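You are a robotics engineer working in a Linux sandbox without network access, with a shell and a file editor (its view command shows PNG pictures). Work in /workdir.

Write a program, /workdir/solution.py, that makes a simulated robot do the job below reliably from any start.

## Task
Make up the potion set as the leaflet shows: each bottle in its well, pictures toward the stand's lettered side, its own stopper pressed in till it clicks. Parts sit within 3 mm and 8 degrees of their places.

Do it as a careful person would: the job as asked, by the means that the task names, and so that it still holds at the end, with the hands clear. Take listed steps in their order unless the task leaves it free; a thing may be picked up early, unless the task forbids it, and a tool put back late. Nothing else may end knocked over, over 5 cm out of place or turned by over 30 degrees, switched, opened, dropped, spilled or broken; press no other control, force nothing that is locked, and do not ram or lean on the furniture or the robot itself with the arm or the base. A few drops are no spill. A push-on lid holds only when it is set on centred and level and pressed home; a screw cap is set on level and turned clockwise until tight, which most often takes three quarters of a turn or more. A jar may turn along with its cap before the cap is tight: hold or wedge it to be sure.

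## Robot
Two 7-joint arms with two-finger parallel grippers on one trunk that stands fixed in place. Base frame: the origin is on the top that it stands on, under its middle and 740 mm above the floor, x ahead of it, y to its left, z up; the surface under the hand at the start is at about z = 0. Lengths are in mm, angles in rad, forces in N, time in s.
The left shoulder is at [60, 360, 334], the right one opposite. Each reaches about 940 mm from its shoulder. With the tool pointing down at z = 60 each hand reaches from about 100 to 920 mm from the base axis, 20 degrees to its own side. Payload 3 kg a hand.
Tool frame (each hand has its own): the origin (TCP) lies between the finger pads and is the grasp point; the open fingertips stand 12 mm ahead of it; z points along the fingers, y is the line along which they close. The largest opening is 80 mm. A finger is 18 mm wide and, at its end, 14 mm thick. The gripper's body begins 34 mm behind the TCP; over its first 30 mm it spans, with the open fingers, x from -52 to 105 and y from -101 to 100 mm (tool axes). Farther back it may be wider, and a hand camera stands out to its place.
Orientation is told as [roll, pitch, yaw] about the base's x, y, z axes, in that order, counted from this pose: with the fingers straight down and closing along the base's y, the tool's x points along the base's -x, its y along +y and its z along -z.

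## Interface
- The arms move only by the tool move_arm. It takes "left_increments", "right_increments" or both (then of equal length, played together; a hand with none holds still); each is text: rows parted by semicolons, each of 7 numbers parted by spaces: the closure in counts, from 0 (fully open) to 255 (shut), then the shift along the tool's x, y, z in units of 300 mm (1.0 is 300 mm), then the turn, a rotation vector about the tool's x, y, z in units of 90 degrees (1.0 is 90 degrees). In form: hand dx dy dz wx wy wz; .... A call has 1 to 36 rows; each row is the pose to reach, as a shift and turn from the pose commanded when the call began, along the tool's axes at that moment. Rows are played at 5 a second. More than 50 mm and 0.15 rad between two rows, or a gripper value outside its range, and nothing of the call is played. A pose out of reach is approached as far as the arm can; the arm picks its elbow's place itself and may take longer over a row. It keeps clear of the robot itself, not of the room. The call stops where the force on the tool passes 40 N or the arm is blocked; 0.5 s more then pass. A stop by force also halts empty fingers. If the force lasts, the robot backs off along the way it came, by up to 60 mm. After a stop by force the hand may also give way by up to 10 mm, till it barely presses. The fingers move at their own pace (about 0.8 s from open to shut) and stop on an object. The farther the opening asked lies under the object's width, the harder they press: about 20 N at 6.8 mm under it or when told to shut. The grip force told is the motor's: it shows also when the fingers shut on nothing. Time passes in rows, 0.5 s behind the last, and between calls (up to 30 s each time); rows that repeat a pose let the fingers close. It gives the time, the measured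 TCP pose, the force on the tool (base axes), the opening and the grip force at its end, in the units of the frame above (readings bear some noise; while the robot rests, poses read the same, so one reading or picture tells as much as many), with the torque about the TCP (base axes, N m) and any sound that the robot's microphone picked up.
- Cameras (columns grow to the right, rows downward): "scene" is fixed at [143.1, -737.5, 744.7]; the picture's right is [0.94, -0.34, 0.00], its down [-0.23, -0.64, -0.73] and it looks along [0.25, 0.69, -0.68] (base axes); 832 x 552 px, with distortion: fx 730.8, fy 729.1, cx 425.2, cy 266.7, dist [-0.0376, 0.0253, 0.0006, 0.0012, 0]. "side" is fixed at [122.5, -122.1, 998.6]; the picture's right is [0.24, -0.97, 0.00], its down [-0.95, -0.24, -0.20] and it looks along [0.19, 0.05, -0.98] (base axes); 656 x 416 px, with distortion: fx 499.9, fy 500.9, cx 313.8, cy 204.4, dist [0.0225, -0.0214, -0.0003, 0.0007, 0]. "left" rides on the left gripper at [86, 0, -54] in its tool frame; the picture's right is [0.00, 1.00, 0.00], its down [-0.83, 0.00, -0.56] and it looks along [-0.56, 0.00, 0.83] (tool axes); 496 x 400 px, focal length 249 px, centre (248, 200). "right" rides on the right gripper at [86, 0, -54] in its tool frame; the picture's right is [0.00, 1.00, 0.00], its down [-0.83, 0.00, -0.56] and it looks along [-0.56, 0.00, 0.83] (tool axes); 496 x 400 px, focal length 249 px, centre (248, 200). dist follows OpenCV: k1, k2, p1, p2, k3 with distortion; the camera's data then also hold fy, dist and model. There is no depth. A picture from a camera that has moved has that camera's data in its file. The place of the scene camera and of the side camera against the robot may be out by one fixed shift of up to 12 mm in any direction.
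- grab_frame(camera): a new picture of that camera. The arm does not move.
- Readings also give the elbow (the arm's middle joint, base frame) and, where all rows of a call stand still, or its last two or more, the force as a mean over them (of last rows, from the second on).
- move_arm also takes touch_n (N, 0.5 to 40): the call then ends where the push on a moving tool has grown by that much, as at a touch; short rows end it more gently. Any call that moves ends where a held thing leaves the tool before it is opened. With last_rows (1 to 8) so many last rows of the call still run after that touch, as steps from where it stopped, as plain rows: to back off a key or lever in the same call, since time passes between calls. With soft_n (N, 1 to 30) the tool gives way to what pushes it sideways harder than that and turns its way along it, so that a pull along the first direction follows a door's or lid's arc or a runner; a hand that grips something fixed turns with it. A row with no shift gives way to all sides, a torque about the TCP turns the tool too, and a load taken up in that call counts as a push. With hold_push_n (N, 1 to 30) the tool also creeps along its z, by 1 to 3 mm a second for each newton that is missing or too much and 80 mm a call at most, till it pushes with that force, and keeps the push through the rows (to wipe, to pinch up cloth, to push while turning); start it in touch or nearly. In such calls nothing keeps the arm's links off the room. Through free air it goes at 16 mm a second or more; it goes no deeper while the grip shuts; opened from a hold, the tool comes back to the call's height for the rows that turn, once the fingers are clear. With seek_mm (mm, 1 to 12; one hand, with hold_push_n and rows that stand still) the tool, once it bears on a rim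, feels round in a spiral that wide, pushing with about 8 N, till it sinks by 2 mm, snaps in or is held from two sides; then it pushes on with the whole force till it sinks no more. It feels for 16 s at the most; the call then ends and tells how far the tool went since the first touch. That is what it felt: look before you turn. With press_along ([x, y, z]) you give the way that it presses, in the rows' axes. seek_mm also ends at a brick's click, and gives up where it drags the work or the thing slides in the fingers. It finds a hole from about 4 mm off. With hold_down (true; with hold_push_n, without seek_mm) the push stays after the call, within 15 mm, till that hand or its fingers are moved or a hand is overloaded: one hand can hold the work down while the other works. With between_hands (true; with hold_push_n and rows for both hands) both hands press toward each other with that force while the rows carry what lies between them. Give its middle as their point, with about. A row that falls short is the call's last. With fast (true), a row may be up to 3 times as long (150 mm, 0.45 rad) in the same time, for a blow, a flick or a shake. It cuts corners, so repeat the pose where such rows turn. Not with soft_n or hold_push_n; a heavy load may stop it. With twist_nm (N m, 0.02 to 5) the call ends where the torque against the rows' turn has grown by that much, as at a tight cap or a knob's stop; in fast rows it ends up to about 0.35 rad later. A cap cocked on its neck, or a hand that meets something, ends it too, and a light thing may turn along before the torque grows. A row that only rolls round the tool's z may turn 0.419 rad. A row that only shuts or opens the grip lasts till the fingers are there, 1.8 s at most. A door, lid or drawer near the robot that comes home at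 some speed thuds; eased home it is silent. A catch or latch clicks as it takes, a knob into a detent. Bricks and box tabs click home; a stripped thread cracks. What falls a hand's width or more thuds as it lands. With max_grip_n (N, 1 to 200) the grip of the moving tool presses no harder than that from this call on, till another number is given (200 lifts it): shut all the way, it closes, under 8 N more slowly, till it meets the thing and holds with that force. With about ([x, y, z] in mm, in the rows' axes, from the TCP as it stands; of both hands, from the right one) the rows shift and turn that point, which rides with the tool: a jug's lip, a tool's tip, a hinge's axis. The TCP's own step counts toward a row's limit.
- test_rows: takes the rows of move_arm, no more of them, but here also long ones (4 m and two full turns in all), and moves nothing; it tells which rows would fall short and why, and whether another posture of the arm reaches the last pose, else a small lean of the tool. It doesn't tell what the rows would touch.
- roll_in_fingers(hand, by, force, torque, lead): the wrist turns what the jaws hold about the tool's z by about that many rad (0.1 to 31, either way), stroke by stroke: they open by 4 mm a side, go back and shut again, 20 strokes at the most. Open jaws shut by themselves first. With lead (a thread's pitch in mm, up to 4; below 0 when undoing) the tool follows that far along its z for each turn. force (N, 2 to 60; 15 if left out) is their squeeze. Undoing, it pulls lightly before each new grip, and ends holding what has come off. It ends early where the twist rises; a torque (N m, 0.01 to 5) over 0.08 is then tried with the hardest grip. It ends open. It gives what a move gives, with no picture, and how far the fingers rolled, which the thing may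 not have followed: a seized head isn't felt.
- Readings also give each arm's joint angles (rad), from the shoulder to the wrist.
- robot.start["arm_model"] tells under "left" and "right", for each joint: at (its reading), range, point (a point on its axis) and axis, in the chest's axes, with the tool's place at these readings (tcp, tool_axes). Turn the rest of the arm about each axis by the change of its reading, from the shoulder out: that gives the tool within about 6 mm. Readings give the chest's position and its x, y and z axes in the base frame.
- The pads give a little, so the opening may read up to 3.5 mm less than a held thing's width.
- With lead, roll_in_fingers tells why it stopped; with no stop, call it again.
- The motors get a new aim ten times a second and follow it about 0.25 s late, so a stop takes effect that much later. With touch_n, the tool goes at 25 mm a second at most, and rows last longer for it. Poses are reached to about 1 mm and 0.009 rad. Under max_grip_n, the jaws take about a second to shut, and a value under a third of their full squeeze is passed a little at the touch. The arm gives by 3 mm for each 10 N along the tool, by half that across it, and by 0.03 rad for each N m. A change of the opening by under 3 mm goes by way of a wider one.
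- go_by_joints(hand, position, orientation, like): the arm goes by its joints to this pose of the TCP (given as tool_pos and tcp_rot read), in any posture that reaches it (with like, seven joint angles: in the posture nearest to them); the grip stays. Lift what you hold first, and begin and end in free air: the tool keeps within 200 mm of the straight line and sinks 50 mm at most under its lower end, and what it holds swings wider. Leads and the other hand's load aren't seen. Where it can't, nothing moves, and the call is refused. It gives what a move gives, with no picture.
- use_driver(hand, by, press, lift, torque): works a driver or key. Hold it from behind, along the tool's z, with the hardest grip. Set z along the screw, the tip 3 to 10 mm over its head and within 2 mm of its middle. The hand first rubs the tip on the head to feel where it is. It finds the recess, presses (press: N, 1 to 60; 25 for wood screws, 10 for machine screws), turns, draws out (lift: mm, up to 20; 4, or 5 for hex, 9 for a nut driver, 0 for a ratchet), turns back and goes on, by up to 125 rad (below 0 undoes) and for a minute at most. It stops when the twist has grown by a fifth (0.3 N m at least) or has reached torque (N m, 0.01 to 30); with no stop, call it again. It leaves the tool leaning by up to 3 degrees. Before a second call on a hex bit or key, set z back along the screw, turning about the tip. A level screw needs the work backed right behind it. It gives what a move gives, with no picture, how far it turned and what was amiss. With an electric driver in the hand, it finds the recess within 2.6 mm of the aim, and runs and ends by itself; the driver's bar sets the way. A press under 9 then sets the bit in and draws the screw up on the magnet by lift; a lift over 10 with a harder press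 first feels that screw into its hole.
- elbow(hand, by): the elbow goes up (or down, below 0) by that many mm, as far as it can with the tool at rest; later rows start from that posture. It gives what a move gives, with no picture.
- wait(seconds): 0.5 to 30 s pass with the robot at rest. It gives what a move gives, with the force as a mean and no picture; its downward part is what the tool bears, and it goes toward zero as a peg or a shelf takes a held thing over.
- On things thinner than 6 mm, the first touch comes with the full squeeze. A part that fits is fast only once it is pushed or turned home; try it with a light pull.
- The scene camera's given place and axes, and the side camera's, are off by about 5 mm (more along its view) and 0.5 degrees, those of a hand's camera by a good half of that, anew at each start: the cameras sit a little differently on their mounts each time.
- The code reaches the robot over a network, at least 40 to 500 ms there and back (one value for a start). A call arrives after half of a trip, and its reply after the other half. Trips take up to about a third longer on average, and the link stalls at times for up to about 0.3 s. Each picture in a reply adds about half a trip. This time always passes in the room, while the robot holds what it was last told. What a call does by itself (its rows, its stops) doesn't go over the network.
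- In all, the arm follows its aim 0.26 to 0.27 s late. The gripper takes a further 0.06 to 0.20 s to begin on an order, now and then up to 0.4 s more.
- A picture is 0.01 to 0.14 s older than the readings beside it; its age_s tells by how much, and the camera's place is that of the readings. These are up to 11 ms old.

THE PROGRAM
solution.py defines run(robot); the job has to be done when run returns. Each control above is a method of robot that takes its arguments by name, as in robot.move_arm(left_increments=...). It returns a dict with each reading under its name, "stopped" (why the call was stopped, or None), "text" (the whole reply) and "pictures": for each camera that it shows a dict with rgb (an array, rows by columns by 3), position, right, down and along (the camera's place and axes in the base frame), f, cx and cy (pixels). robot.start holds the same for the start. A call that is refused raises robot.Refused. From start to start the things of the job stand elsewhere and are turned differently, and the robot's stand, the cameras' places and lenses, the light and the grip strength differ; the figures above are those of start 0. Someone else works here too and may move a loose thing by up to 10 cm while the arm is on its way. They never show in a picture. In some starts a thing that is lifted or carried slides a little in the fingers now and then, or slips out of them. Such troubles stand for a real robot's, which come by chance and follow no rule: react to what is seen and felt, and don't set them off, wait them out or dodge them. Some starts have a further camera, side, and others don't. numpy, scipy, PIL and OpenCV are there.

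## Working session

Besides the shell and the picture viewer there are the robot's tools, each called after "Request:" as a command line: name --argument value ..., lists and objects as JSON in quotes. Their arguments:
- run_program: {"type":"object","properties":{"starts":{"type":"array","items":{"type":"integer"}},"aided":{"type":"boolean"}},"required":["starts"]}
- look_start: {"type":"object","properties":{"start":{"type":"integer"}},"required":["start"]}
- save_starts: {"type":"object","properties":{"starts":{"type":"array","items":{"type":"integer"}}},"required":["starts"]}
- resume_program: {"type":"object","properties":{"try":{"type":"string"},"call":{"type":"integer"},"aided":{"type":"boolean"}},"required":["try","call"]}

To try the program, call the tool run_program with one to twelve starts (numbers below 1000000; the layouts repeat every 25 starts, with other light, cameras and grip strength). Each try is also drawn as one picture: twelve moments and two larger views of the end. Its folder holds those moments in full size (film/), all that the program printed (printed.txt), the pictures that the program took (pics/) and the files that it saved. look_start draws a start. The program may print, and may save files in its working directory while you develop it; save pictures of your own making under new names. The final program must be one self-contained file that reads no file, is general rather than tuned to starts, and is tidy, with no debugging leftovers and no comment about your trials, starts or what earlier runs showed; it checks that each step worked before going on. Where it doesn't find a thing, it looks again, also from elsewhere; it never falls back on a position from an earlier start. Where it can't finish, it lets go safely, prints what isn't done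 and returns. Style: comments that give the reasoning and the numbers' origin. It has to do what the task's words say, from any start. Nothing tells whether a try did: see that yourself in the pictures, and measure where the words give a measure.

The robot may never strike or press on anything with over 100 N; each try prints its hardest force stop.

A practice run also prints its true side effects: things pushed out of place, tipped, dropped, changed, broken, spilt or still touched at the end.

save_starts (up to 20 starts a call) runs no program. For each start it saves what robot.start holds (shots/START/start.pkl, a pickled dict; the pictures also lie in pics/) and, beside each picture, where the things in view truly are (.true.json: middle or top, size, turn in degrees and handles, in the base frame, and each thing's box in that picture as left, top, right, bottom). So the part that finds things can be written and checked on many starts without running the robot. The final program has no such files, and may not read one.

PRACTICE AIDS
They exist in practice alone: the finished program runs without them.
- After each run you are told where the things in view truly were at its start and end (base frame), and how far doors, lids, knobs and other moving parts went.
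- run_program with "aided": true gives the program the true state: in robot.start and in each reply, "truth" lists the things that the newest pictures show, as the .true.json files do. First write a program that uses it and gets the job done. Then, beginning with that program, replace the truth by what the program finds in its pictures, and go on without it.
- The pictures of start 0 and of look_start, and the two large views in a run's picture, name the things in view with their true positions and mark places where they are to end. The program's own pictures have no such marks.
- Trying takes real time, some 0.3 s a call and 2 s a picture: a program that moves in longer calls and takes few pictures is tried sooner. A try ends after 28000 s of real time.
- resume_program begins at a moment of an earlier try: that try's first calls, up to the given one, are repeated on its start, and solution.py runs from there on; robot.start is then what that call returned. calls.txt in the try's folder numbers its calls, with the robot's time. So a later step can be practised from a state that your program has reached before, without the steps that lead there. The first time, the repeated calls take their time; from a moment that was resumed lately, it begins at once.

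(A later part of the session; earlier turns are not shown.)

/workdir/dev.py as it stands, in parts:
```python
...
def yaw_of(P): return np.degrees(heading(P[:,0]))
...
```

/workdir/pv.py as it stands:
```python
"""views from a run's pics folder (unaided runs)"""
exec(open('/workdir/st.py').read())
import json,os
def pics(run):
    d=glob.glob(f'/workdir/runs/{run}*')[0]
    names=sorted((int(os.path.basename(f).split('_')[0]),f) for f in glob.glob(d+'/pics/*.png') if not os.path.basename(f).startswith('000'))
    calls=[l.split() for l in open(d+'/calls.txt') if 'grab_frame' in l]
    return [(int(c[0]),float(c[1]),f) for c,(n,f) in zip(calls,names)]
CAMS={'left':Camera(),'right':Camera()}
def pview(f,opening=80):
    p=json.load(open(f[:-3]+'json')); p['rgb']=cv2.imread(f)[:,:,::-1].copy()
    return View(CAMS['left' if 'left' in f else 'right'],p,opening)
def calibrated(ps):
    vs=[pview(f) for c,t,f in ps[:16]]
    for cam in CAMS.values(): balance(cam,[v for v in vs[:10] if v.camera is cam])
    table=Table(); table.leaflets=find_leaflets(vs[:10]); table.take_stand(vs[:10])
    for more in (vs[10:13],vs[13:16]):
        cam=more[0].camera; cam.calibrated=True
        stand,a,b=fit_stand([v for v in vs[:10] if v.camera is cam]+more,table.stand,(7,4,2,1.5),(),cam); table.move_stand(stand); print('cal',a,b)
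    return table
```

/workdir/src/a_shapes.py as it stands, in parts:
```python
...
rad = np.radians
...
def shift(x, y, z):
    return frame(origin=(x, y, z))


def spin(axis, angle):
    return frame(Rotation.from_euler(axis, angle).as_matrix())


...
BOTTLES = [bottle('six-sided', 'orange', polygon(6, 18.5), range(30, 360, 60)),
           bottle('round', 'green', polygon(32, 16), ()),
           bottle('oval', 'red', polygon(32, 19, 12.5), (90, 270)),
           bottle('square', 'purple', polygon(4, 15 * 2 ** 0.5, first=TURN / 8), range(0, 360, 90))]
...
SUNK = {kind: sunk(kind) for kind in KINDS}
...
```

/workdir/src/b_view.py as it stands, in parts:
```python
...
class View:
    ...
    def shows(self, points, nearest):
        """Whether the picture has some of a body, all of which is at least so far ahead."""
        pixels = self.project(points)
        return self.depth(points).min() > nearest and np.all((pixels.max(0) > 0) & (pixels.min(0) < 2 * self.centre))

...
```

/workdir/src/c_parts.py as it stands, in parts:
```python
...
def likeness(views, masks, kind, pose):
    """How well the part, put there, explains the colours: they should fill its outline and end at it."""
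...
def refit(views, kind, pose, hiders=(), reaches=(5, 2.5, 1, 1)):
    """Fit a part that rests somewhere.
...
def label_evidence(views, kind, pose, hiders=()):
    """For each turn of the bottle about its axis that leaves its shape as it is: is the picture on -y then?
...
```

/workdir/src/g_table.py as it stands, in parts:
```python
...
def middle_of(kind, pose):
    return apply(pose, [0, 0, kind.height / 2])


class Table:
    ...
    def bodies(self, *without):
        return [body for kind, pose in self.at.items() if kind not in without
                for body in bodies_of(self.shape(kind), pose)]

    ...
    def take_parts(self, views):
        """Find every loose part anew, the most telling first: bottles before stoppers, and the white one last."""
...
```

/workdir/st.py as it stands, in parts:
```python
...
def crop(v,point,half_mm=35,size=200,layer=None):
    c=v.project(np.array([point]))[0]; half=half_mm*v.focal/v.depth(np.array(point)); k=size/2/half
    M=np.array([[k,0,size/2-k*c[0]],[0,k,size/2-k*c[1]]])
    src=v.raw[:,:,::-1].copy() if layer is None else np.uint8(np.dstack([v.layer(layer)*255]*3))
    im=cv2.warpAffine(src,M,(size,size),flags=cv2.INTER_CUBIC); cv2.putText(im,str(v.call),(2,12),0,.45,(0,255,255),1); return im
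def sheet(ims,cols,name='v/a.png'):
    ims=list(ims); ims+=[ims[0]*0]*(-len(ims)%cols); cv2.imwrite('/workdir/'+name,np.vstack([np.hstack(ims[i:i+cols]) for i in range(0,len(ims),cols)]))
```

Request:
run_program --starts '[8000,8002,8004,8007,8008,8010,8012,8013,8016,8018,8021,8024]' --aided false

```text
start 8000: the program ran to its end; ended at 669 s after 439 calls; force stops 0; side effects: none; picture: runs/042_start8000/film.png
truly, at the start (base frame, mm): potion stand middle [366.0, -97.0, 10.0], turned -90.0 degrees; round potion bottle middle [294.0, -104.0, 35.0], turned -86.0 degrees; square potion bottle middle [454.0, -150.0, 35.0], turned 37.0 degrees; six-sided potion bottle middle [204.0, -17.0, 35.0], turned -129.0 degrees; oval potion bottle middle [300.0, -306.0, 35.0], turned -60.0 degrees; toadstool stopper middle [169.0, 64.0, 20.0], turned 127.0 degrees; pumpkin stopper middle [229.0, 78.0, 21.0], turned 157.0 degrees; crystal stopper middle [162.0, -227.0, 25.0], turned 154.0 degrees; eyeball stopper middle [520.0, -27.0, 20.0], turned 167.0 degrees; leaflet middle [657.0, -171.0, 133.0], turned -91.0 degrees; ghost shade middle [396.0, 253.0, 48.0], turned -100.0 degrees; leaflet middle [645.0, 383.0, 133.0], turned -90.0 degrees; witch hat middle [281.0, 268.0, 23.0], turned -90.0 degrees
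truly, at the end (base frame, mm): potion stand middle [366.0, -98.0, 10.0], turned -90.0 degrees; round potion bottle middle [365.0, -70.0, 39.0], turned -91.0 degrees; square potion bottle middle [366.0, -182.0, 39.0], turned -90.0 degrees; six-sided potion bottle middle [365.0, -14.0, 39.0], turned -90.0 degrees; oval potion bottle middle [365.0, -126.0, 39.0], turned -90.0 degrees; toadstool stopper middle [365.0, -70.0, 85.0], turned 124.0 degrees; pumpkin stopper middle [366.0, -182.0, 86.0], turned 74.0 degrees; crystal stopper middle [365.0, -14.0, 90.0], turned 151.0 degrees; eyeball stopper middle [365.0, -126.0, 85.0], turned 10.0 degrees
Setback: the eyeball stopper slipped from the fingers.
Setback: the pumpkin stopper is not where it was.
The potion set is made up.

start 8002: the program ran to its end; ended at 668 s after 409 calls; force stops 0; side effects: none; picture: runs/042_start8002/film.png
truly, at the start (base frame, mm): potion stand middle [414.0, -194.0, 10.0], turned -107.0 degrees; round potion bottle middle [140.0, 117.0, 35.0], turned 53.0 degrees; square potion bottle middle [473.0, 104.0, 35.0], turned 165.0 degrees; six-sided potion bottle middle [391.0, 46.0, 35.0], turned -166.0 degrees; oval potion bottle middle [315.0, 103.0, 35.0], turned 84.0 degrees; toadstool stopper middle [247.0, 111.0, 20.0], turned 148.0 degrees; pumpkin stopper middle [298.0, -65.0, 21.0], turned 125.0 degrees; crystal stopper middle [262.0, -317.0, 10.0], turned 71.0 degrees; eyeball stopper middle [330.0, -353.0, 20.0], turned 132.0 degrees; leaflet middle [661.0, -87.0, 133.0], turned -91.0 degrees; leaflet middle [645.0, 383.0, 133.0], turned -90.0 degrees; ghost shade middle [396.0, 253.0, 48.0], turned -100.0 degrees
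truly, at the end (base frame, mm): potion stand middle [413.0, -195.0, 10.0], turned -107.0 degrees; round potion bottle middle [421.0, -168.0, 39.0], turned -109.0 degrees; square potion bottle middle [389.0, -275.0, 39.0], turned -107.0 degrees; six-sided potion bottle middle [437.0, -114.0, 39.0], turned -107.0 degrees; oval potion bottle middle [405.0, -222.0, 39.0], turned -107.0 degrees; toadstool stopper middle [421.0, -168.0, 85.0], turned 143.0 degrees; pumpkin stopper middle [389.0, -275.0, 86.0], turned 123.0 degrees; crystal stopper middle [437.0, -114.0, 90.0], turned -103.0 degrees; eyeball stopper middle [405.0, -222.0, 85.0], turned 129.0 degrees
The potion set is made up.

start 8004: the program ran to its end; ended at 454 s after 321 calls; force stops 0; side effects: none; picture: runs/042_start8004/film.png
truly, at the start (base frame, mm): potion stand middle [421.0, -220.0, 10.0], turned 72.0 degrees; round potion bottle middle [255.0, 43.0, 35.0], turned -102.0 degrees; square potion bottle middle [458.0, 125.0, 35.0], turned -101.0 degrees; six-sided potion bottle middle [348.0, 161.0, 35.0], turned 137.0 degrees; oval potion bottle middle [433.0, 37.0, 35.0], turned -84.0 degrees; toadstool stopper middle [188.0, -198.0, 20.0], turned -111.0 degrees; pumpkin stopper middle [158.0, 39.0, 21.0], turned -101.0 degrees; crystal stopper middle [301.0, -39.0, 25.0], turned -19.0 degrees; eyeball stopper middle [317.0, -103.0, 20.0], turned -151.0 degrees; leaflet middle [668.0, -61.0, 133.0], turned -89.0 degrees; ghost shade middle [396.0, 253.0, 48.0], turned -100.0 degrees; leaflet middle [645.0, 383.0, 133.0], turned -90.0 degrees; witch hat middle [281.0, 268.0, 23.0], turned -90.0 degrees; night light base middle [361.0, 383.0, 15.0], turned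 -90.0 degrees
truly, at the end (base frame, mm): potion stand middle [421.0, -220.0, 10.0], turned 72.0 degrees; round potion bottle middle [412.0, -246.0, 39.0], turned 72.0 degrees; square potion bottle middle [447.0, -139.0, 39.0], turned 72.0 degrees; six-sided potion bottle middle [395.0, -299.0, 39.0], turned 72.0 degrees; oval potion bottle middle [430.0, -193.0, 39.0], turned 70.0 degrees; toadstool stopper middle [412.0, -246.0, 85.0], turned -102.0 degrees; pumpkin stopper middle [447.0, -139.0, 86.0], turned -44.0 degrees; crystal stopper middle [395.0, -299.0, 90.0], turned -18.0 degrees; eyeball stopper middle [430.0, -193.0, 85.0], turned -140.0 degrees
The potion set is made up.

start 8007: the program ran to its end; ended at 559 s after 358 calls; force stops 0; side effects: none; picture: runs/042_start8007/film.png
truly, at the start (base frame, mm): potion stand middle [287.0, -55.0, 10.0], turned -85.0 degrees; round potion bottle middle [459.0, 190.0, 35.0], turned -30.0 degrees; square potion bottle middle [167.0, 23.0, 35.0], turned 138.0 degrees; six-sided potion bottle middle [116.0, 122.0, 35.0], turned 4.0 degrees; oval potion bottle middle [147.0, -248.0, 35.0], turned -101.0 degrees; toadstool stopper middle [362.0, -22.0, 20.0], turned 123.0 degrees; pumpkin stopper middle [358.0, 188.0, 21.0], turned -149.0 degrees; crystal stopper middle [146.0, -107.0, 25.0], turned -150.0 degrees; eyeball stopper middle [101.0, -60.0, 20.0], turned 108.0 degrees; leaflet middle [566.0, -148.0, 133.0], turned -84.0 degrees; leaflet middle [595.0, 433.0, 133.0], turned -90.0 degrees; ghost shade middle [346.0, 303.0, 48.0], turned -100.0 degrees
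truly, at the end (base frame, mm): potion stand middle [286.0, -54.0, 10.0], turned -85.0 degrees; round potion bottle middle [283.0, -26.0, 39.0], turned -85.0 degrees; square potion bottle middle [293.0, -137.0, 39.0], turned -85.0 degrees; six-sided potion bottle middle [278.0, 31.0, 39.0], turned -85.0 degrees; oval potion bottle middle [288.0, -82.0, 39.0], turned -83.0 degrees; toadstool stopper middle [283.0, -26.0, 85.0], turned 69.0 degrees; pumpkin stopper middle [293.0, -137.0, 86.0], turned -159.0 degrees; crystal stopper middle [278.0, 30.0, 90.0], turned -143.0 degrees; eyeball stopper middle [288.0, -82.0, 85.0], turned 99.0 degrees
The potion set is made up.

start 8008: the program ran to its end; ended at 450 s after 303 calls; force stops 0; side effects: none; picture: runs/042_start8008/film.png
truly, at the start (base frame, mm): potion stand middle [368.0, -163.0, 10.0], turned -89.0 degrees; round potion bottle middle [439.0, -179.0, 35.0], turned -16.0 degrees; square potion bottle middle [322.0, 75.0, 35.0], turned -33.0 degrees; six-sided potion bottle middle [442.0, -294.0, 35.0], turned -157.0 degrees; oval potion bottle middle [247.0, 4.0, 35.0], turned 42.0 degrees; toadstool stopper middle [260.0, -176.0, 20.0], turned -142.0 degrees; pumpkin stopper middle [462.0, -68.0, 21.0], turned -31.0 degrees; crystal stopper middle [176.0, -200.0, 25.0], turned -37.0 degrees; eyeball stopper middle [415.0, -1.0, 20.0], turned 98.0 degrees; leaflet middle [645.0, 283.0, 133.0], turned -90.0 degrees; leaflet middle [616.0, -164.0, 133.0], turned -96.0 degrees; ghost shade middle [396.0, 153.0, 48.0], turned -100.0 degrees; night light base middle [361.0, 283.0, 15.0], turned -90.0 degrees
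truly, at the end (base frame, mm): potion stand middle [366.0, -162.0, 10.0], turned -89.0 degrees; round potion bottle middle [366.0, -135.0, 39.0], turned -90.0 degrees; square potion bottle middle [367.0, -246.0, 39.0], turned -89.0 degrees; six-sided potion bottle middle [365.0, -78.0, 39.0], turned -89.0 degrees; oval potion bottle middle [367.0, -190.0, 39.0], turned -89.0 degrees; toadstool stopper middle [366.0, -135.0, 85.0], turned -141.0 degrees; pumpkin stopper middle [367.0, -246.0, 86.0], turned -59.0 degrees; crystal stopper middle [365.0, -78.0, 90.0], turned -30.0 degrees; eyeball stopper middle [367.0, -190.0, 85.0], turned 11.0 degrees
The potion set is made up.

start 8010: the program ran to its end; ended at 612 s after 381 calls; force stops 0; side effects: none; picture: runs/042_start8010/film.png
truly, at the start (base frame, mm): potion stand middle [368.0, -98.0, 10.0], turned -89.0 degrees; round potion bottle middle [92.0, -46.0, 35.0], turned -14.0 degrees; square potion bottle middle [214.0, -76.0, 35.0], turned -136.0 degrees; six-sided potion bottle middle [103.0, -213.0, 35.0], turned -18.0 degrees; oval potion bottle middle [287.0, 94.0, 35.0], turned 138.0 degrees; toadstool stopper middle [278.0, -85.0, 20.0], turned -1.0 degrees; pumpkin stopper middle [461.0, -129.0, 21.0], turned -78.0 degrees; crystal stopper middle [197.0, -178.0, 25.0], turned 0.0 degrees; eyeball stopper middle [406.0, -277.0, 20.0], turned 56.0 degrees; leaflet middle [601.0, -245.0, 133.0], turned -91.0 degrees; leaflet middle [645.0, 333.0, 133.0], turned -90.0 degrees; ghost shade middle [396.0, 203.0, 48.0], turned -100.0 degrees; witch hat middle [281.0, 218.0, 23.0], turned -90.0 degrees
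truly, at the end (base frame, mm): potion stand middle [368.0, -97.0, 10.0], turned -90.0 degrees; round potion bottle middle [368.0, -69.0, 39.0], turned -88.0 degrees; square potion bottle middle [368.0, -182.0, 39.0], turned -90.0 degrees; six-sided potion bottle middle [368.0, -13.0, 39.0], turned 31.0 degrees; oval potion bottle middle [368.0, -125.0, 39.0], turned -89.0 degrees; toadstool stopper middle [368.0, -69.0, 85.0], turned 33.0 degrees; pumpkin stopper middle [368.0, -182.0, 86.0], turned -77.0 degrees; crystal stopper middle [368.0, -13.0, 90.0], turned -1.0 degrees; eyeball stopper middle [368.0, -125.0, 85.0], turned 56.0 degrees
The potion set is made up.

start 8012: the program ran to its end; ended at 480 s after 327 calls; force stops 0; side effects: none; picture: runs/042_start8012/film.png
truly, at the start (base frame, mm): potion stand middle [425.0, -215.0, 10.0], turned -79.0 degrees; round potion bottle middle [436.0, 97.0, 35.0], turned 10.0 degrees; square potion bottle middle [495.0, 89.0, 35.0], turned 162.0 degrees; six-sided potion bottle middle [330.0, -29.0, 35.0], turned 80.0 degrees; oval potion bottle middle [143.0, -42.0, 35.0], turned -47.0 degrees; toadstool stopper middle [336.0, -192.0, 20.0], turned -108.0 degrees; pumpkin stopper middle [368.0, 168.0, 21.0], turned -90.0 degrees; crystal stopper middle [266.0, -7.0, 25.0], turned -44.0 degrees; eyeball stopper middle [237.0, 78.0, 20.0], turned 14.0 degrees; leaflet middle [662.0, -135.0, 133.0], turned -85.0 degrees; ghost shade middle [396.0, 253.0, 48.0], turned -100.0 degrees; leaflet middle [645.0, 383.0, 133.0], turned -90.0 degrees; night light base middle [361.0, 383.0, 15.0], turned -90.0 degrees; witch hat middle [281.0, 268.0, 23.0], turned -90.0 degrees
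truly, at the end (base frame, mm): potion stand middle [423.0, -217.0, 10.0], turned -79.0 degrees; round potion bottle middle [418.0, -189.0, 39.0], turned -79.0 degrees; square potion bottle middle [439.0, -300.0, 39.0], turned -79.0 degrees; six-sided potion bottle middle [406.0, -135.0, 39.0], turned -79.0 degrees; oval potion bottle middle [428.0, -245.0, 39.0], turned -79.0 degrees; toadstool stopper middle [418.0, -189.0, 85.0], turned -62.0 degrees; pumpkin stopper middle [439.0, -300.0, 86.0], turned -150.0 degrees; crystal stopper middle [406.0, -135.0, 90.0], turned -61.0 degrees; eyeball stopper middle [428.0, -245.0, 85.0], turned 26.0 degrees
The potion set is made up.

start 8013: the program ran to its end; ended at 647 s after 401 calls; force stops 0; side effects: none; picture: runs/042_start8013/film.png
truly, at the start (base frame, mm): potion stand middle [318.0, -344.0, 10.0], turned 168.0 degrees; round potion bottle middle [297.0, 126.0, 35.0], turned 129.0 degrees; square potion bottle middle [356.0, -152.0, 35.0], turned -125.0 degrees; six-sided potion bottle middle [421.0, -24.0, 35.0], turned -77.0 degrees; oval potion bottle middle [319.0, 10.0, 35.0], turned 110.0 degrees; toadstool stopper middle [116.0, -163.0, 20.0], turned -91.0 degrees; pumpkin stopper middle [357.0, -251.0, 21.0], turned 27.0 degrees; crystal stopper middle [226.0, -74.0, 25.0], turned -36.0 degrees; eyeball stopper middle [212.0, 160.0, 20.0], turned -145.0 degrees; leaflet middle [633.0, -64.0, 133.0], turned -97.0 degrees; ghost shade middle [396.0, 253.0, 48.0], turned -100.0 degrees
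truly, at the end (base frame, mm): potion stand middle [320.0, -345.0, 10.0], turned 168.0 degrees; round potion bottle middle [347.0, -351.0, 39.0], turned 167.0 degrees; square potion bottle middle [238.0, -329.0, 39.0], turned 168.0 degrees; six-sided potion bottle middle [402.0, -362.0, 39.0], turned 168.0 degrees; oval potion bottle middle [292.0, -340.0, 39.0], turned 168.0 degrees; toadstool stopper middle [347.0, -351.0, 85.0], turned 16.0 degrees; pumpkin stopper middle [238.0, -329.0, 86.0], turned 16.0 degrees; crystal stopper middle [402.0, -362.0, 90.0], turned -42.0 degrees; eyeball stopper middle [292.0, -340.0, 85.0], turned 10.0 degrees
Setback: the eyeball stopper is not where it was.
The potion set is made up.

start 8016: the program ran to its end; ended at 699 s after 384 calls; force stops 0; side effects: none; picture: runs/042_start8016/film.png
truly, at the start (base frame, mm): potion stand middle [357.0, -43.0, 10.0], turned -1.0 degrees; round potion bottle middle [103.0, -127.0, 35.0], turned -44.0 degrees; square potion bottle middle [284.0, 104.0, 35.0], turned -36.0 degrees; six-sided potion bottle middle [188.0, 28.0, 35.0], turned 165.0 degrees; oval potion bottle middle [410.0, 100.0, 35.0], turned -127.0 degrees; toadstool stopper middle [347.0, -234.0, 20.0], turned -171.0 degrees; pumpkin stopper middle [343.0, 92.0, 21.0], turned -20.0 degrees; crystal stopper middle [236.0, -308.0, 25.0], turned 79.0 degrees; eyeball stopper middle [210.0, -74.0, 10.0], turned 14.0 degrees; leaflet middle [615.0, -84.0, 133.0], turned -88.0 degrees; leaflet middle [595.0, 383.0, 133.0], turned -90.0 degrees; ghost shade middle [346.0, 253.0, 48.0], turned -100.0 degrees; night light base middle [311.0, 383.0, 15.0], turned -90.0 degrees; witch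 hat middle [231.0, 268.0, 23.0], turned -90.0 degrees
truly, at the end (base frame, mm): potion stand middle [357.0, -42.0, 10.0], turned -1.0 degrees; round potion bottle middle [329.0, -42.0, 39.0], turned -1.0 degrees; square potion bottle middle [441.0, -44.0, 39.0], turned -1.0 degrees; six-sided potion bottle middle [272.0, -41.0, 39.0], turned -1.0 degrees; oval potion bottle middle [385.0, -43.0, 39.0], turned -1.0 degrees; toadstool stopper middle [329.0, -42.0, 85.0], turned -171.0 degrees; pumpkin stopper middle [441.0, -44.0, 86.0], turned -21.0 degrees; crystal stopper middle [272.0, -41.0, 90.0], turned 88.0 degrees; eyeball stopper middle [385.0, -43.0, 85.0], turned -129.0 degrees
The potion set is made up.

start 8018: the program ran to its end; ended at 811 s after 461 calls; force stops 0; side effects: none; picture: runs/042_start8018/film.png
truly, at the start (base frame, mm): potion stand middle [293.0, -257.0, 10.0], turned 63.0 degrees; round potion bottle middle [361.0, 36.0, 35.0], turned -17.0 degrees; square potion bottle middle [223.0, 189.0, 35.0], turned 140.0 degrees; six-sided potion bottle middle [86.0, -40.0, 35.0], turned -102.0 degrees; oval potion bottle middle [396.0, -44.0, 35.0], turned -23.0 degrees; toadstool stopper middle [299.0, -86.0, 20.0], turned 8.0 degrees; pumpkin stopper middle [106.0, -99.0, 21.0], turned 17.0 degrees; crystal stopper middle [199.0, -316.0, 10.0], turned -73.0 degrees; eyeball stopper middle [117.0, 41.0, 20.0], turned 105.0 degrees; leaflet middle [629.0, -97.0, 133.0], turned -91.0 degrees; leaflet middle [595.0, 383.0, 133.0], turned -90.0 degrees; ghost shade middle [346.0, 253.0, 48.0], turned -100.0 degrees
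truly, at the end (base frame, mm): potion stand middle [293.0, -259.0, 10.0], turned 63.0 degrees; round potion bottle middle [281.0, -284.0, 39.0], turned 62.0 degrees; square potion bottle middle [332.0, -185.0, 39.0], turned 63.0 degrees; six-sided potion bottle middle [255.0, -334.0, 39.0], turned 63.0 degrees; oval potion bottle middle [306.0, -235.0, 39.0], turned 63.0 degrees; toadstool stopper middle [281.0, -284.0, 85.0], turned 9.0 degrees; pumpkin stopper middle [332.0, -185.0, 86.0], turned 51.0 degrees; crystal stopper middle [255.0, -334.0, 90.0], turned 37.0 degrees; eyeball stopper middle [306.0, -235.0, 85.0], turned 109.0 degrees
The potion set is made up.

start 8021: the program ran to its end; ended at 590 s after 384 calls; force stops 0; side effects: none; picture: runs/042_start8021/film.png
truly, at the start (base frame, mm): potion stand middle [436.0, -200.0, 10.0], turned -111.0 degrees; round potion bottle middle [477.0, -38.0, 35.0], turned -133.0 degrees; square potion bottle middle [308.0, -32.0, 35.0], turned 78.0 degrees; six-sided potion bottle middle [211.0, -209.0, 35.0], turned -95.0 degrees; oval potion bottle middle [478.0, 88.0, 35.0], turned -54.0 degrees; toadstool stopper middle [222.0, -43.0, 20.0], turned 102.0 degrees; pumpkin stopper middle [328.0, 83.0, 21.0], turned -151.0 degrees; crystal stopper middle [274.0, -43.0, 10.0], turned -86.0 degrees; eyeball stopper middle [240.0, -350.0, 20.0], turned 85.0 degrees; leaflet middle [634.0, -89.0, 133.0], turned -90.0 degrees; ghost shade middle [396.0, 253.0, 48.0], turned -100.0 degrees; leaflet middle [645.0, 383.0, 133.0], turned -90.0 degrees
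truly, at the end (base frame, mm): potion stand middle [436.0, -198.0, 10.0], turned -110.0 degrees; round potion bottle middle [445.0, -172.0, 39.0], turned -110.0 degrees; square potion bottle middle [406.0, -276.0, 39.0], turned -110.0 degrees; six-sided potion bottle middle [465.0, -119.0, 39.0], turned -111.0 degrees; oval potion bottle middle [426.0, -224.0, 39.0], turned -110.0 degrees; toadstool stopper middle [445.0, -172.0, 85.0], turned 35.0 degrees; pumpkin stopper middle [406.0, -276.0, 86.0], turned -156.0 degrees; crystal stopper middle [465.0, -119.0, 90.0], turned 111.0 degrees; eyeball stopper middle [426.0, -224.0, 85.0], turned 50.0 degrees
The potion set is made up.

start 8024: the program ran to its end; ended at 454 s after 323 calls; force stops 0; side effects: none; picture: runs/042_start8024/film.png
truly, at the start (base frame, mm): potion stand middle [393.0, -96.0, 10.0], turned -132.0 degrees; round potion bottle middle [531.0, 118.0, 35.0], turned -36.0 degrees; square potion bottle middle [226.0, -16.0, 35.0], turned -43.0 degrees; six-sided potion bottle middle [384.0, 49.0, 35.0], turned 65.0 degrees; oval potion bottle middle [460.0, -310.0, 35.0], turned -31.0 degrees; toadstool stopper middle [322.0, -284.0, 20.0], turned 54.0 degrees; pumpkin stopper middle [160.0, 8.0, 21.0], turned 6.0 degrees; crystal stopper middle [345.0, 102.0, 25.0], turned 142.0 degrees; eyeball stopper middle [454.0, -258.0, 20.0], turned 9.0 degrees; leaflet middle [674.0, -97.0, 133.0], turned -89.0 degrees; leaflet middle [645.0, 383.0, 133.0], turned -90.0 degrees; ghost shade middle [396.0, 253.0, 48.0], turned -100.0 degrees
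truly, at the end (base frame, mm): potion stand middle [393.0, -98.0, 10.0], turned -132.0 degrees; round potion bottle middle [412.0, -76.0, 39.0], turned -131.0 degrees; square potion bottle middle [337.0, -161.0, 39.0], turned -132.0 degrees; six-sided potion bottle middle [449.0, -35.0, 39.0], turned -132.0 degrees; oval potion bottle middle [375.0, -118.0, 39.0], turned -134.0 degrees; toadstool stopper middle [412.0, -76.0, 85.0], turned 57.0 degrees; pumpkin stopper middle [337.0, -161.0, 86.0], turned -36.0 degrees; crystal stopper middle [449.0, -35.0, 90.0], turned 153.0 degrees; eyeball stopper middle [375.0, -118.0, 85.0], turned 12.0 degrees
The potion set is made up.
```

```bash
cd /workdir; cat > t99.py <<'E'
exec(open('pv.py').read())
ps=pics('042_start8010'); tb=calibrated(ps); k=BOTTLES[0]
vs=[pview(f) for c,t,f in ps[:60]]
for v,(c,t,f) in zip(vs,ps): v.call=c
tb.take_parts(vs[:16]); print(tb.at[k][:3,3],yaw_of(tb.at[k]))
print(' '.join('%d:%s'%(v.call,','.join('%d'%x for x in v.tool[:3,3])) for v in vs[16:52]))
start=shift(103,-213,0)@spin('z',rad(-18)); start=refit(vs[:16],k,start)[0]; end=shift(368,-13,4)@spin('z',rad(31)); ims=[]
for name,pose,views in (('start',start,vs[:34]),('end',end,vs[20:48])):
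    for v in views:
        if not v.shows(middle_of(k,pose)[None],30) or likeness([v],[v.clear],SUNK[k],pose)<.15: continue
        t,e,s=label_evidence([v],k,pose,tb.bodies(k))
        if s.max()>.05: print(name,v.call,np.degrees(t).round()[:1],e,s); ims.append(crop(v,middle_of(k,pose),45,170)[::-1,::-1])
sheet(ims,8)
E
python3 t99.py
```

```text
cal 901 915
cal 752 754
[ 102.94 -213.2    -0.  ] 41.77515197506198
86:461,-129,79 88:460,-130,71 90:459,-129,41 92:459,-129,25 95:459,-130,44 99:450,90,56 107:448,88,182 111:503,50,178 115:73,-182,143 119:105,-213,102 121:104,-213,90 123:102,-211,58 125:104,-212,44 128:105,-212,63 132:367,-14,105 134:367,-12,72 136:366,-13,69 141:367,-14,101 145:318,-56,148 149:89,-92,149 159:91,-93,149 170:104,-85,140 176:94,-47,99 178:95,-45,91 180:94,-46,58 182:94,-46,45 185:95,-47,64 189:368,-75,104 191:369,-70,73 193:370,-73,70 198:369,-72,104 202:318,-112,147 212:287,96,101 214:285,93,92 216:284,93,58 218:285,94,44
start 18 [120.] [-0.42 -0.72  0.    0.    0.    0.  ] [0.42 0.72 0.   0.   0.   0.  ]
start 44 [120.] [-0.44 -0.31  0.    0.    0.    0.  ] [0.44 0.31 0.   0.   0.   0.  ]
start 52 [120.] [-0.21  0.    0.    0.    0.   -0.4 ] [0.21 0.   0.   0.   0.   0.4 ]
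start 64 [120.] [-0.54 -0.57  0.    0.    0.    0.  ] [0.56 0.57 0.   0.   0.   0.  ]
start 78 [120.] [-0.57  0.    0.    0.    0.   -0.4 ] [0.57 0.   0.   0.   0.   0.41]
start 111 [120.] [-0.21 -0.21  0.    0.    0.    0.  ] [0.21 0.21 0.   0.   0.   0.  ]
start 115 [120.] [ 0.   -0.07  0.74 -0.17  0.    0.  ] [0.   0.07 1.   0.18 0.   0.  ]
start 119 [120.] [-0.95 -0.82  0.    0.    0.    0.  ] [0.95 0.82 0.   0.   0.   0.  ]
start 121 [120.] [-1.   -0.95  0.    0.    0.    0.  ] [1.   0.97 0.   0.   0.   0.  ]
start 123 [120.] [-0.93 -1.    0.    0.    0.    0.  ] [1. 1. 0. 0. 0. 0.]
start 125 [120.] [-1.   -0.98  0.    0.    0.    0.  ] [1. 1. 0. 0. 0. 0.]
start 128 [120.] [-1. -1.  0.  0.  0.  0.] [1. 1. 0. 0. 0. 0.]
end 134 [120.] [-1.   -0.97  0.    0.    0.    0.  ] [1.   0.97 0.   0.   0.   0.  ]
end 136 [120.] [-0.87 -1.    0.    0.    0.    0.  ] [0.87 1.   0.   0.   0.   0.  ]
end 141 [120.] [-0.93 -0.87  0.    0.    0.    0.  ] [0.93 0.87 0.   0.   0.   0.  ]
end 145 [120.] [ 0.   -0.02 -1.   -0.05  0.    0.  ] [0.   0.02 1.   0.05 0.   0.  ]
end 149 [120.] [ 0.    0.   -0.2  -0.29  0.    0.  ] [0.   0.   0.2  0.29 0.   0.  ]
end 159 [120.] [ 0.    0.   -0.21 -0.25  0.    0.  ] [0.   0.   0.21 0.25 0.   0.  ]
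end 202 [120.] [ 0.    0.   -1.   -0.76  0.    0.  ] [0.   0.   1.   0.76 0.   0.  ]
```

View /workdir/v/a.png

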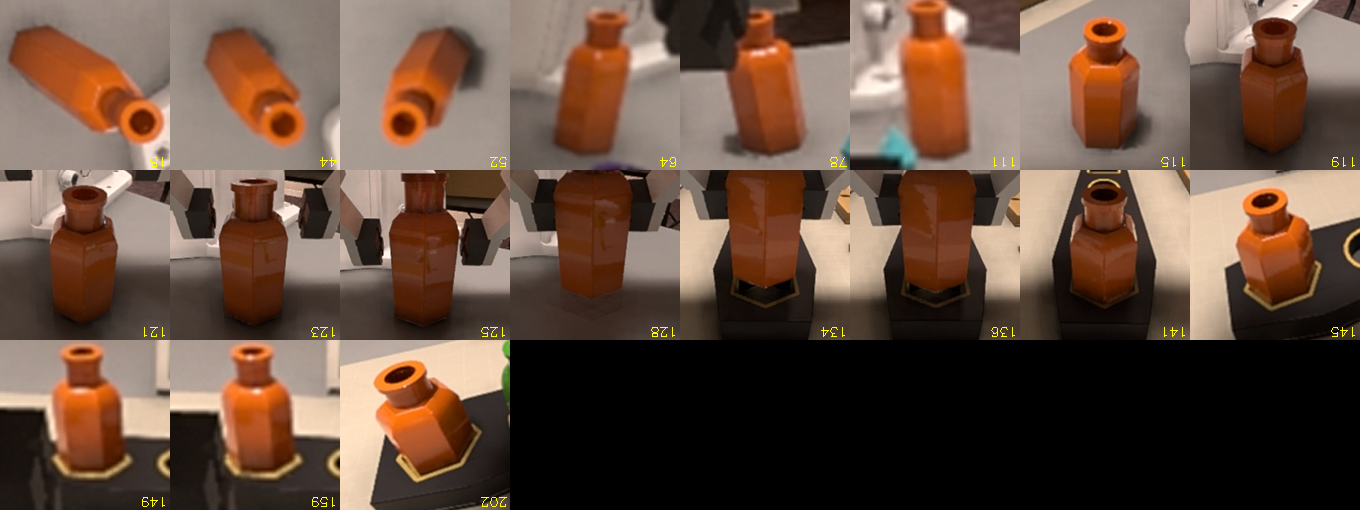

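```bash
cd /workdir; ls; cat t99.py; grep -n "label_evidence" -r src
```

```text
build.sh
dev.py
e1.py
ed.py
exp1.py
exp2.py
exp3.py
fall.sh
final_v1.py
final_v2.py
final_v3.py
geo.py
inhand.sh
mont.py
moved.py
p.py
pics
plotall.py
prof.py
pv.py
replay.py
res7013.py
resume.txt
runs
shots
solution.py
src
src_bak17
src_bak21
src_bak24
src_bak25
src_bak26
src_bak32
src_bak38
st.py
start0
t1.py
t10.py
t11.py
t12.py
t13.py
t14.py
t15.py
t16.py
t17.py
t18.py
t19.py
t2.py
t20.py
t21.py
t22.py
t23.py
t24.py
t25.py
t26.py
t27.py
t28.py
t29.py
t3.py
t30.py
t31.py
t32.py
t33.py
t34.py
t35.py
t36.py
t4.py
t40.py
t41.py
t42.py
t43.py
t44.py
t45.py
t46.py
t47.py
t48.py
t49.py
t5.py
t50.py
t51.py
t52.py
t53.py
t54.py
t55.py
t56.py
t57.py
t58.py
t59.py
t6.py
t60.py
t61.py
t62.py
t63.py
t64.py
t65.py
t66.py
t67.py
t68.py
t69.py
t7.py
t70.py
t71.py
t72.py
t73.py
t74.py
t75.py
t76.py
t77.py
t78.py
t79.py
t8.py
t80.py
t81.py
t82.py
t83.py
t84.py
t85.py
t86.py
t87.py
t88.py
t89.py
t9.py
t90.py
t91.py
t92.py
t93.py
t94.py
t95.py
t96.py
t97.py
t98.py
t99.py
t_col.py
t_stand.py
tests.pkl
tr.sh
v
v_log.py
wrap.py
xlib.py
xlib2.py
exec(open('pv.py').read())
ps=pics('042_start8010'); tb=calibrated(ps); k=BOTTLES[0]
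vs=[pview(f) for c,t,f in ps[:60]]
for v,(c,t,f) in zip(vs,ps): v.call=c
tb.take_parts(vs[:16]); print(tb.at[k][:3,3],yaw_of(tb.at[k]))
print(' '.join('%d:%s'%(v.call,','.join('%d'%x for x in v.tool[:3,3])) for v in vs[16:52]))
start=shift(103,-213,0)@spin('z',rad(-18)); start=refit(vs[:16],k,start)[0]; end=shift(368,-13,4)@spin('z',rad(31)); ims=[]
for name,pose,views in (('start',start,vs[:34]),('end',end,vs[20:48])):
    for v in views:
        if not v.shows(middle_of(k,pose)[None],30) or likeness([v],[v.clear],SUNK[k],pose)<.15: continue
        t,e,s=label_evidence([v],k,pose,tb.bodies(k))
        if s.max()>.05: print(name,v.call,np.degrees(t).round()[:1],e,s); ims.append(crop(v,middle_of(k,pose),45,170)[::-1,::-1])
sheet(ims,8)
src/g_table.py:156:        turns, evidence, seen = label_evidence(self.shown[kind], kind, self.at[kind], self.bodies(kind))
src/c_parts.py:312:def label_evidence(views, kind, pose, hiders=()):
```

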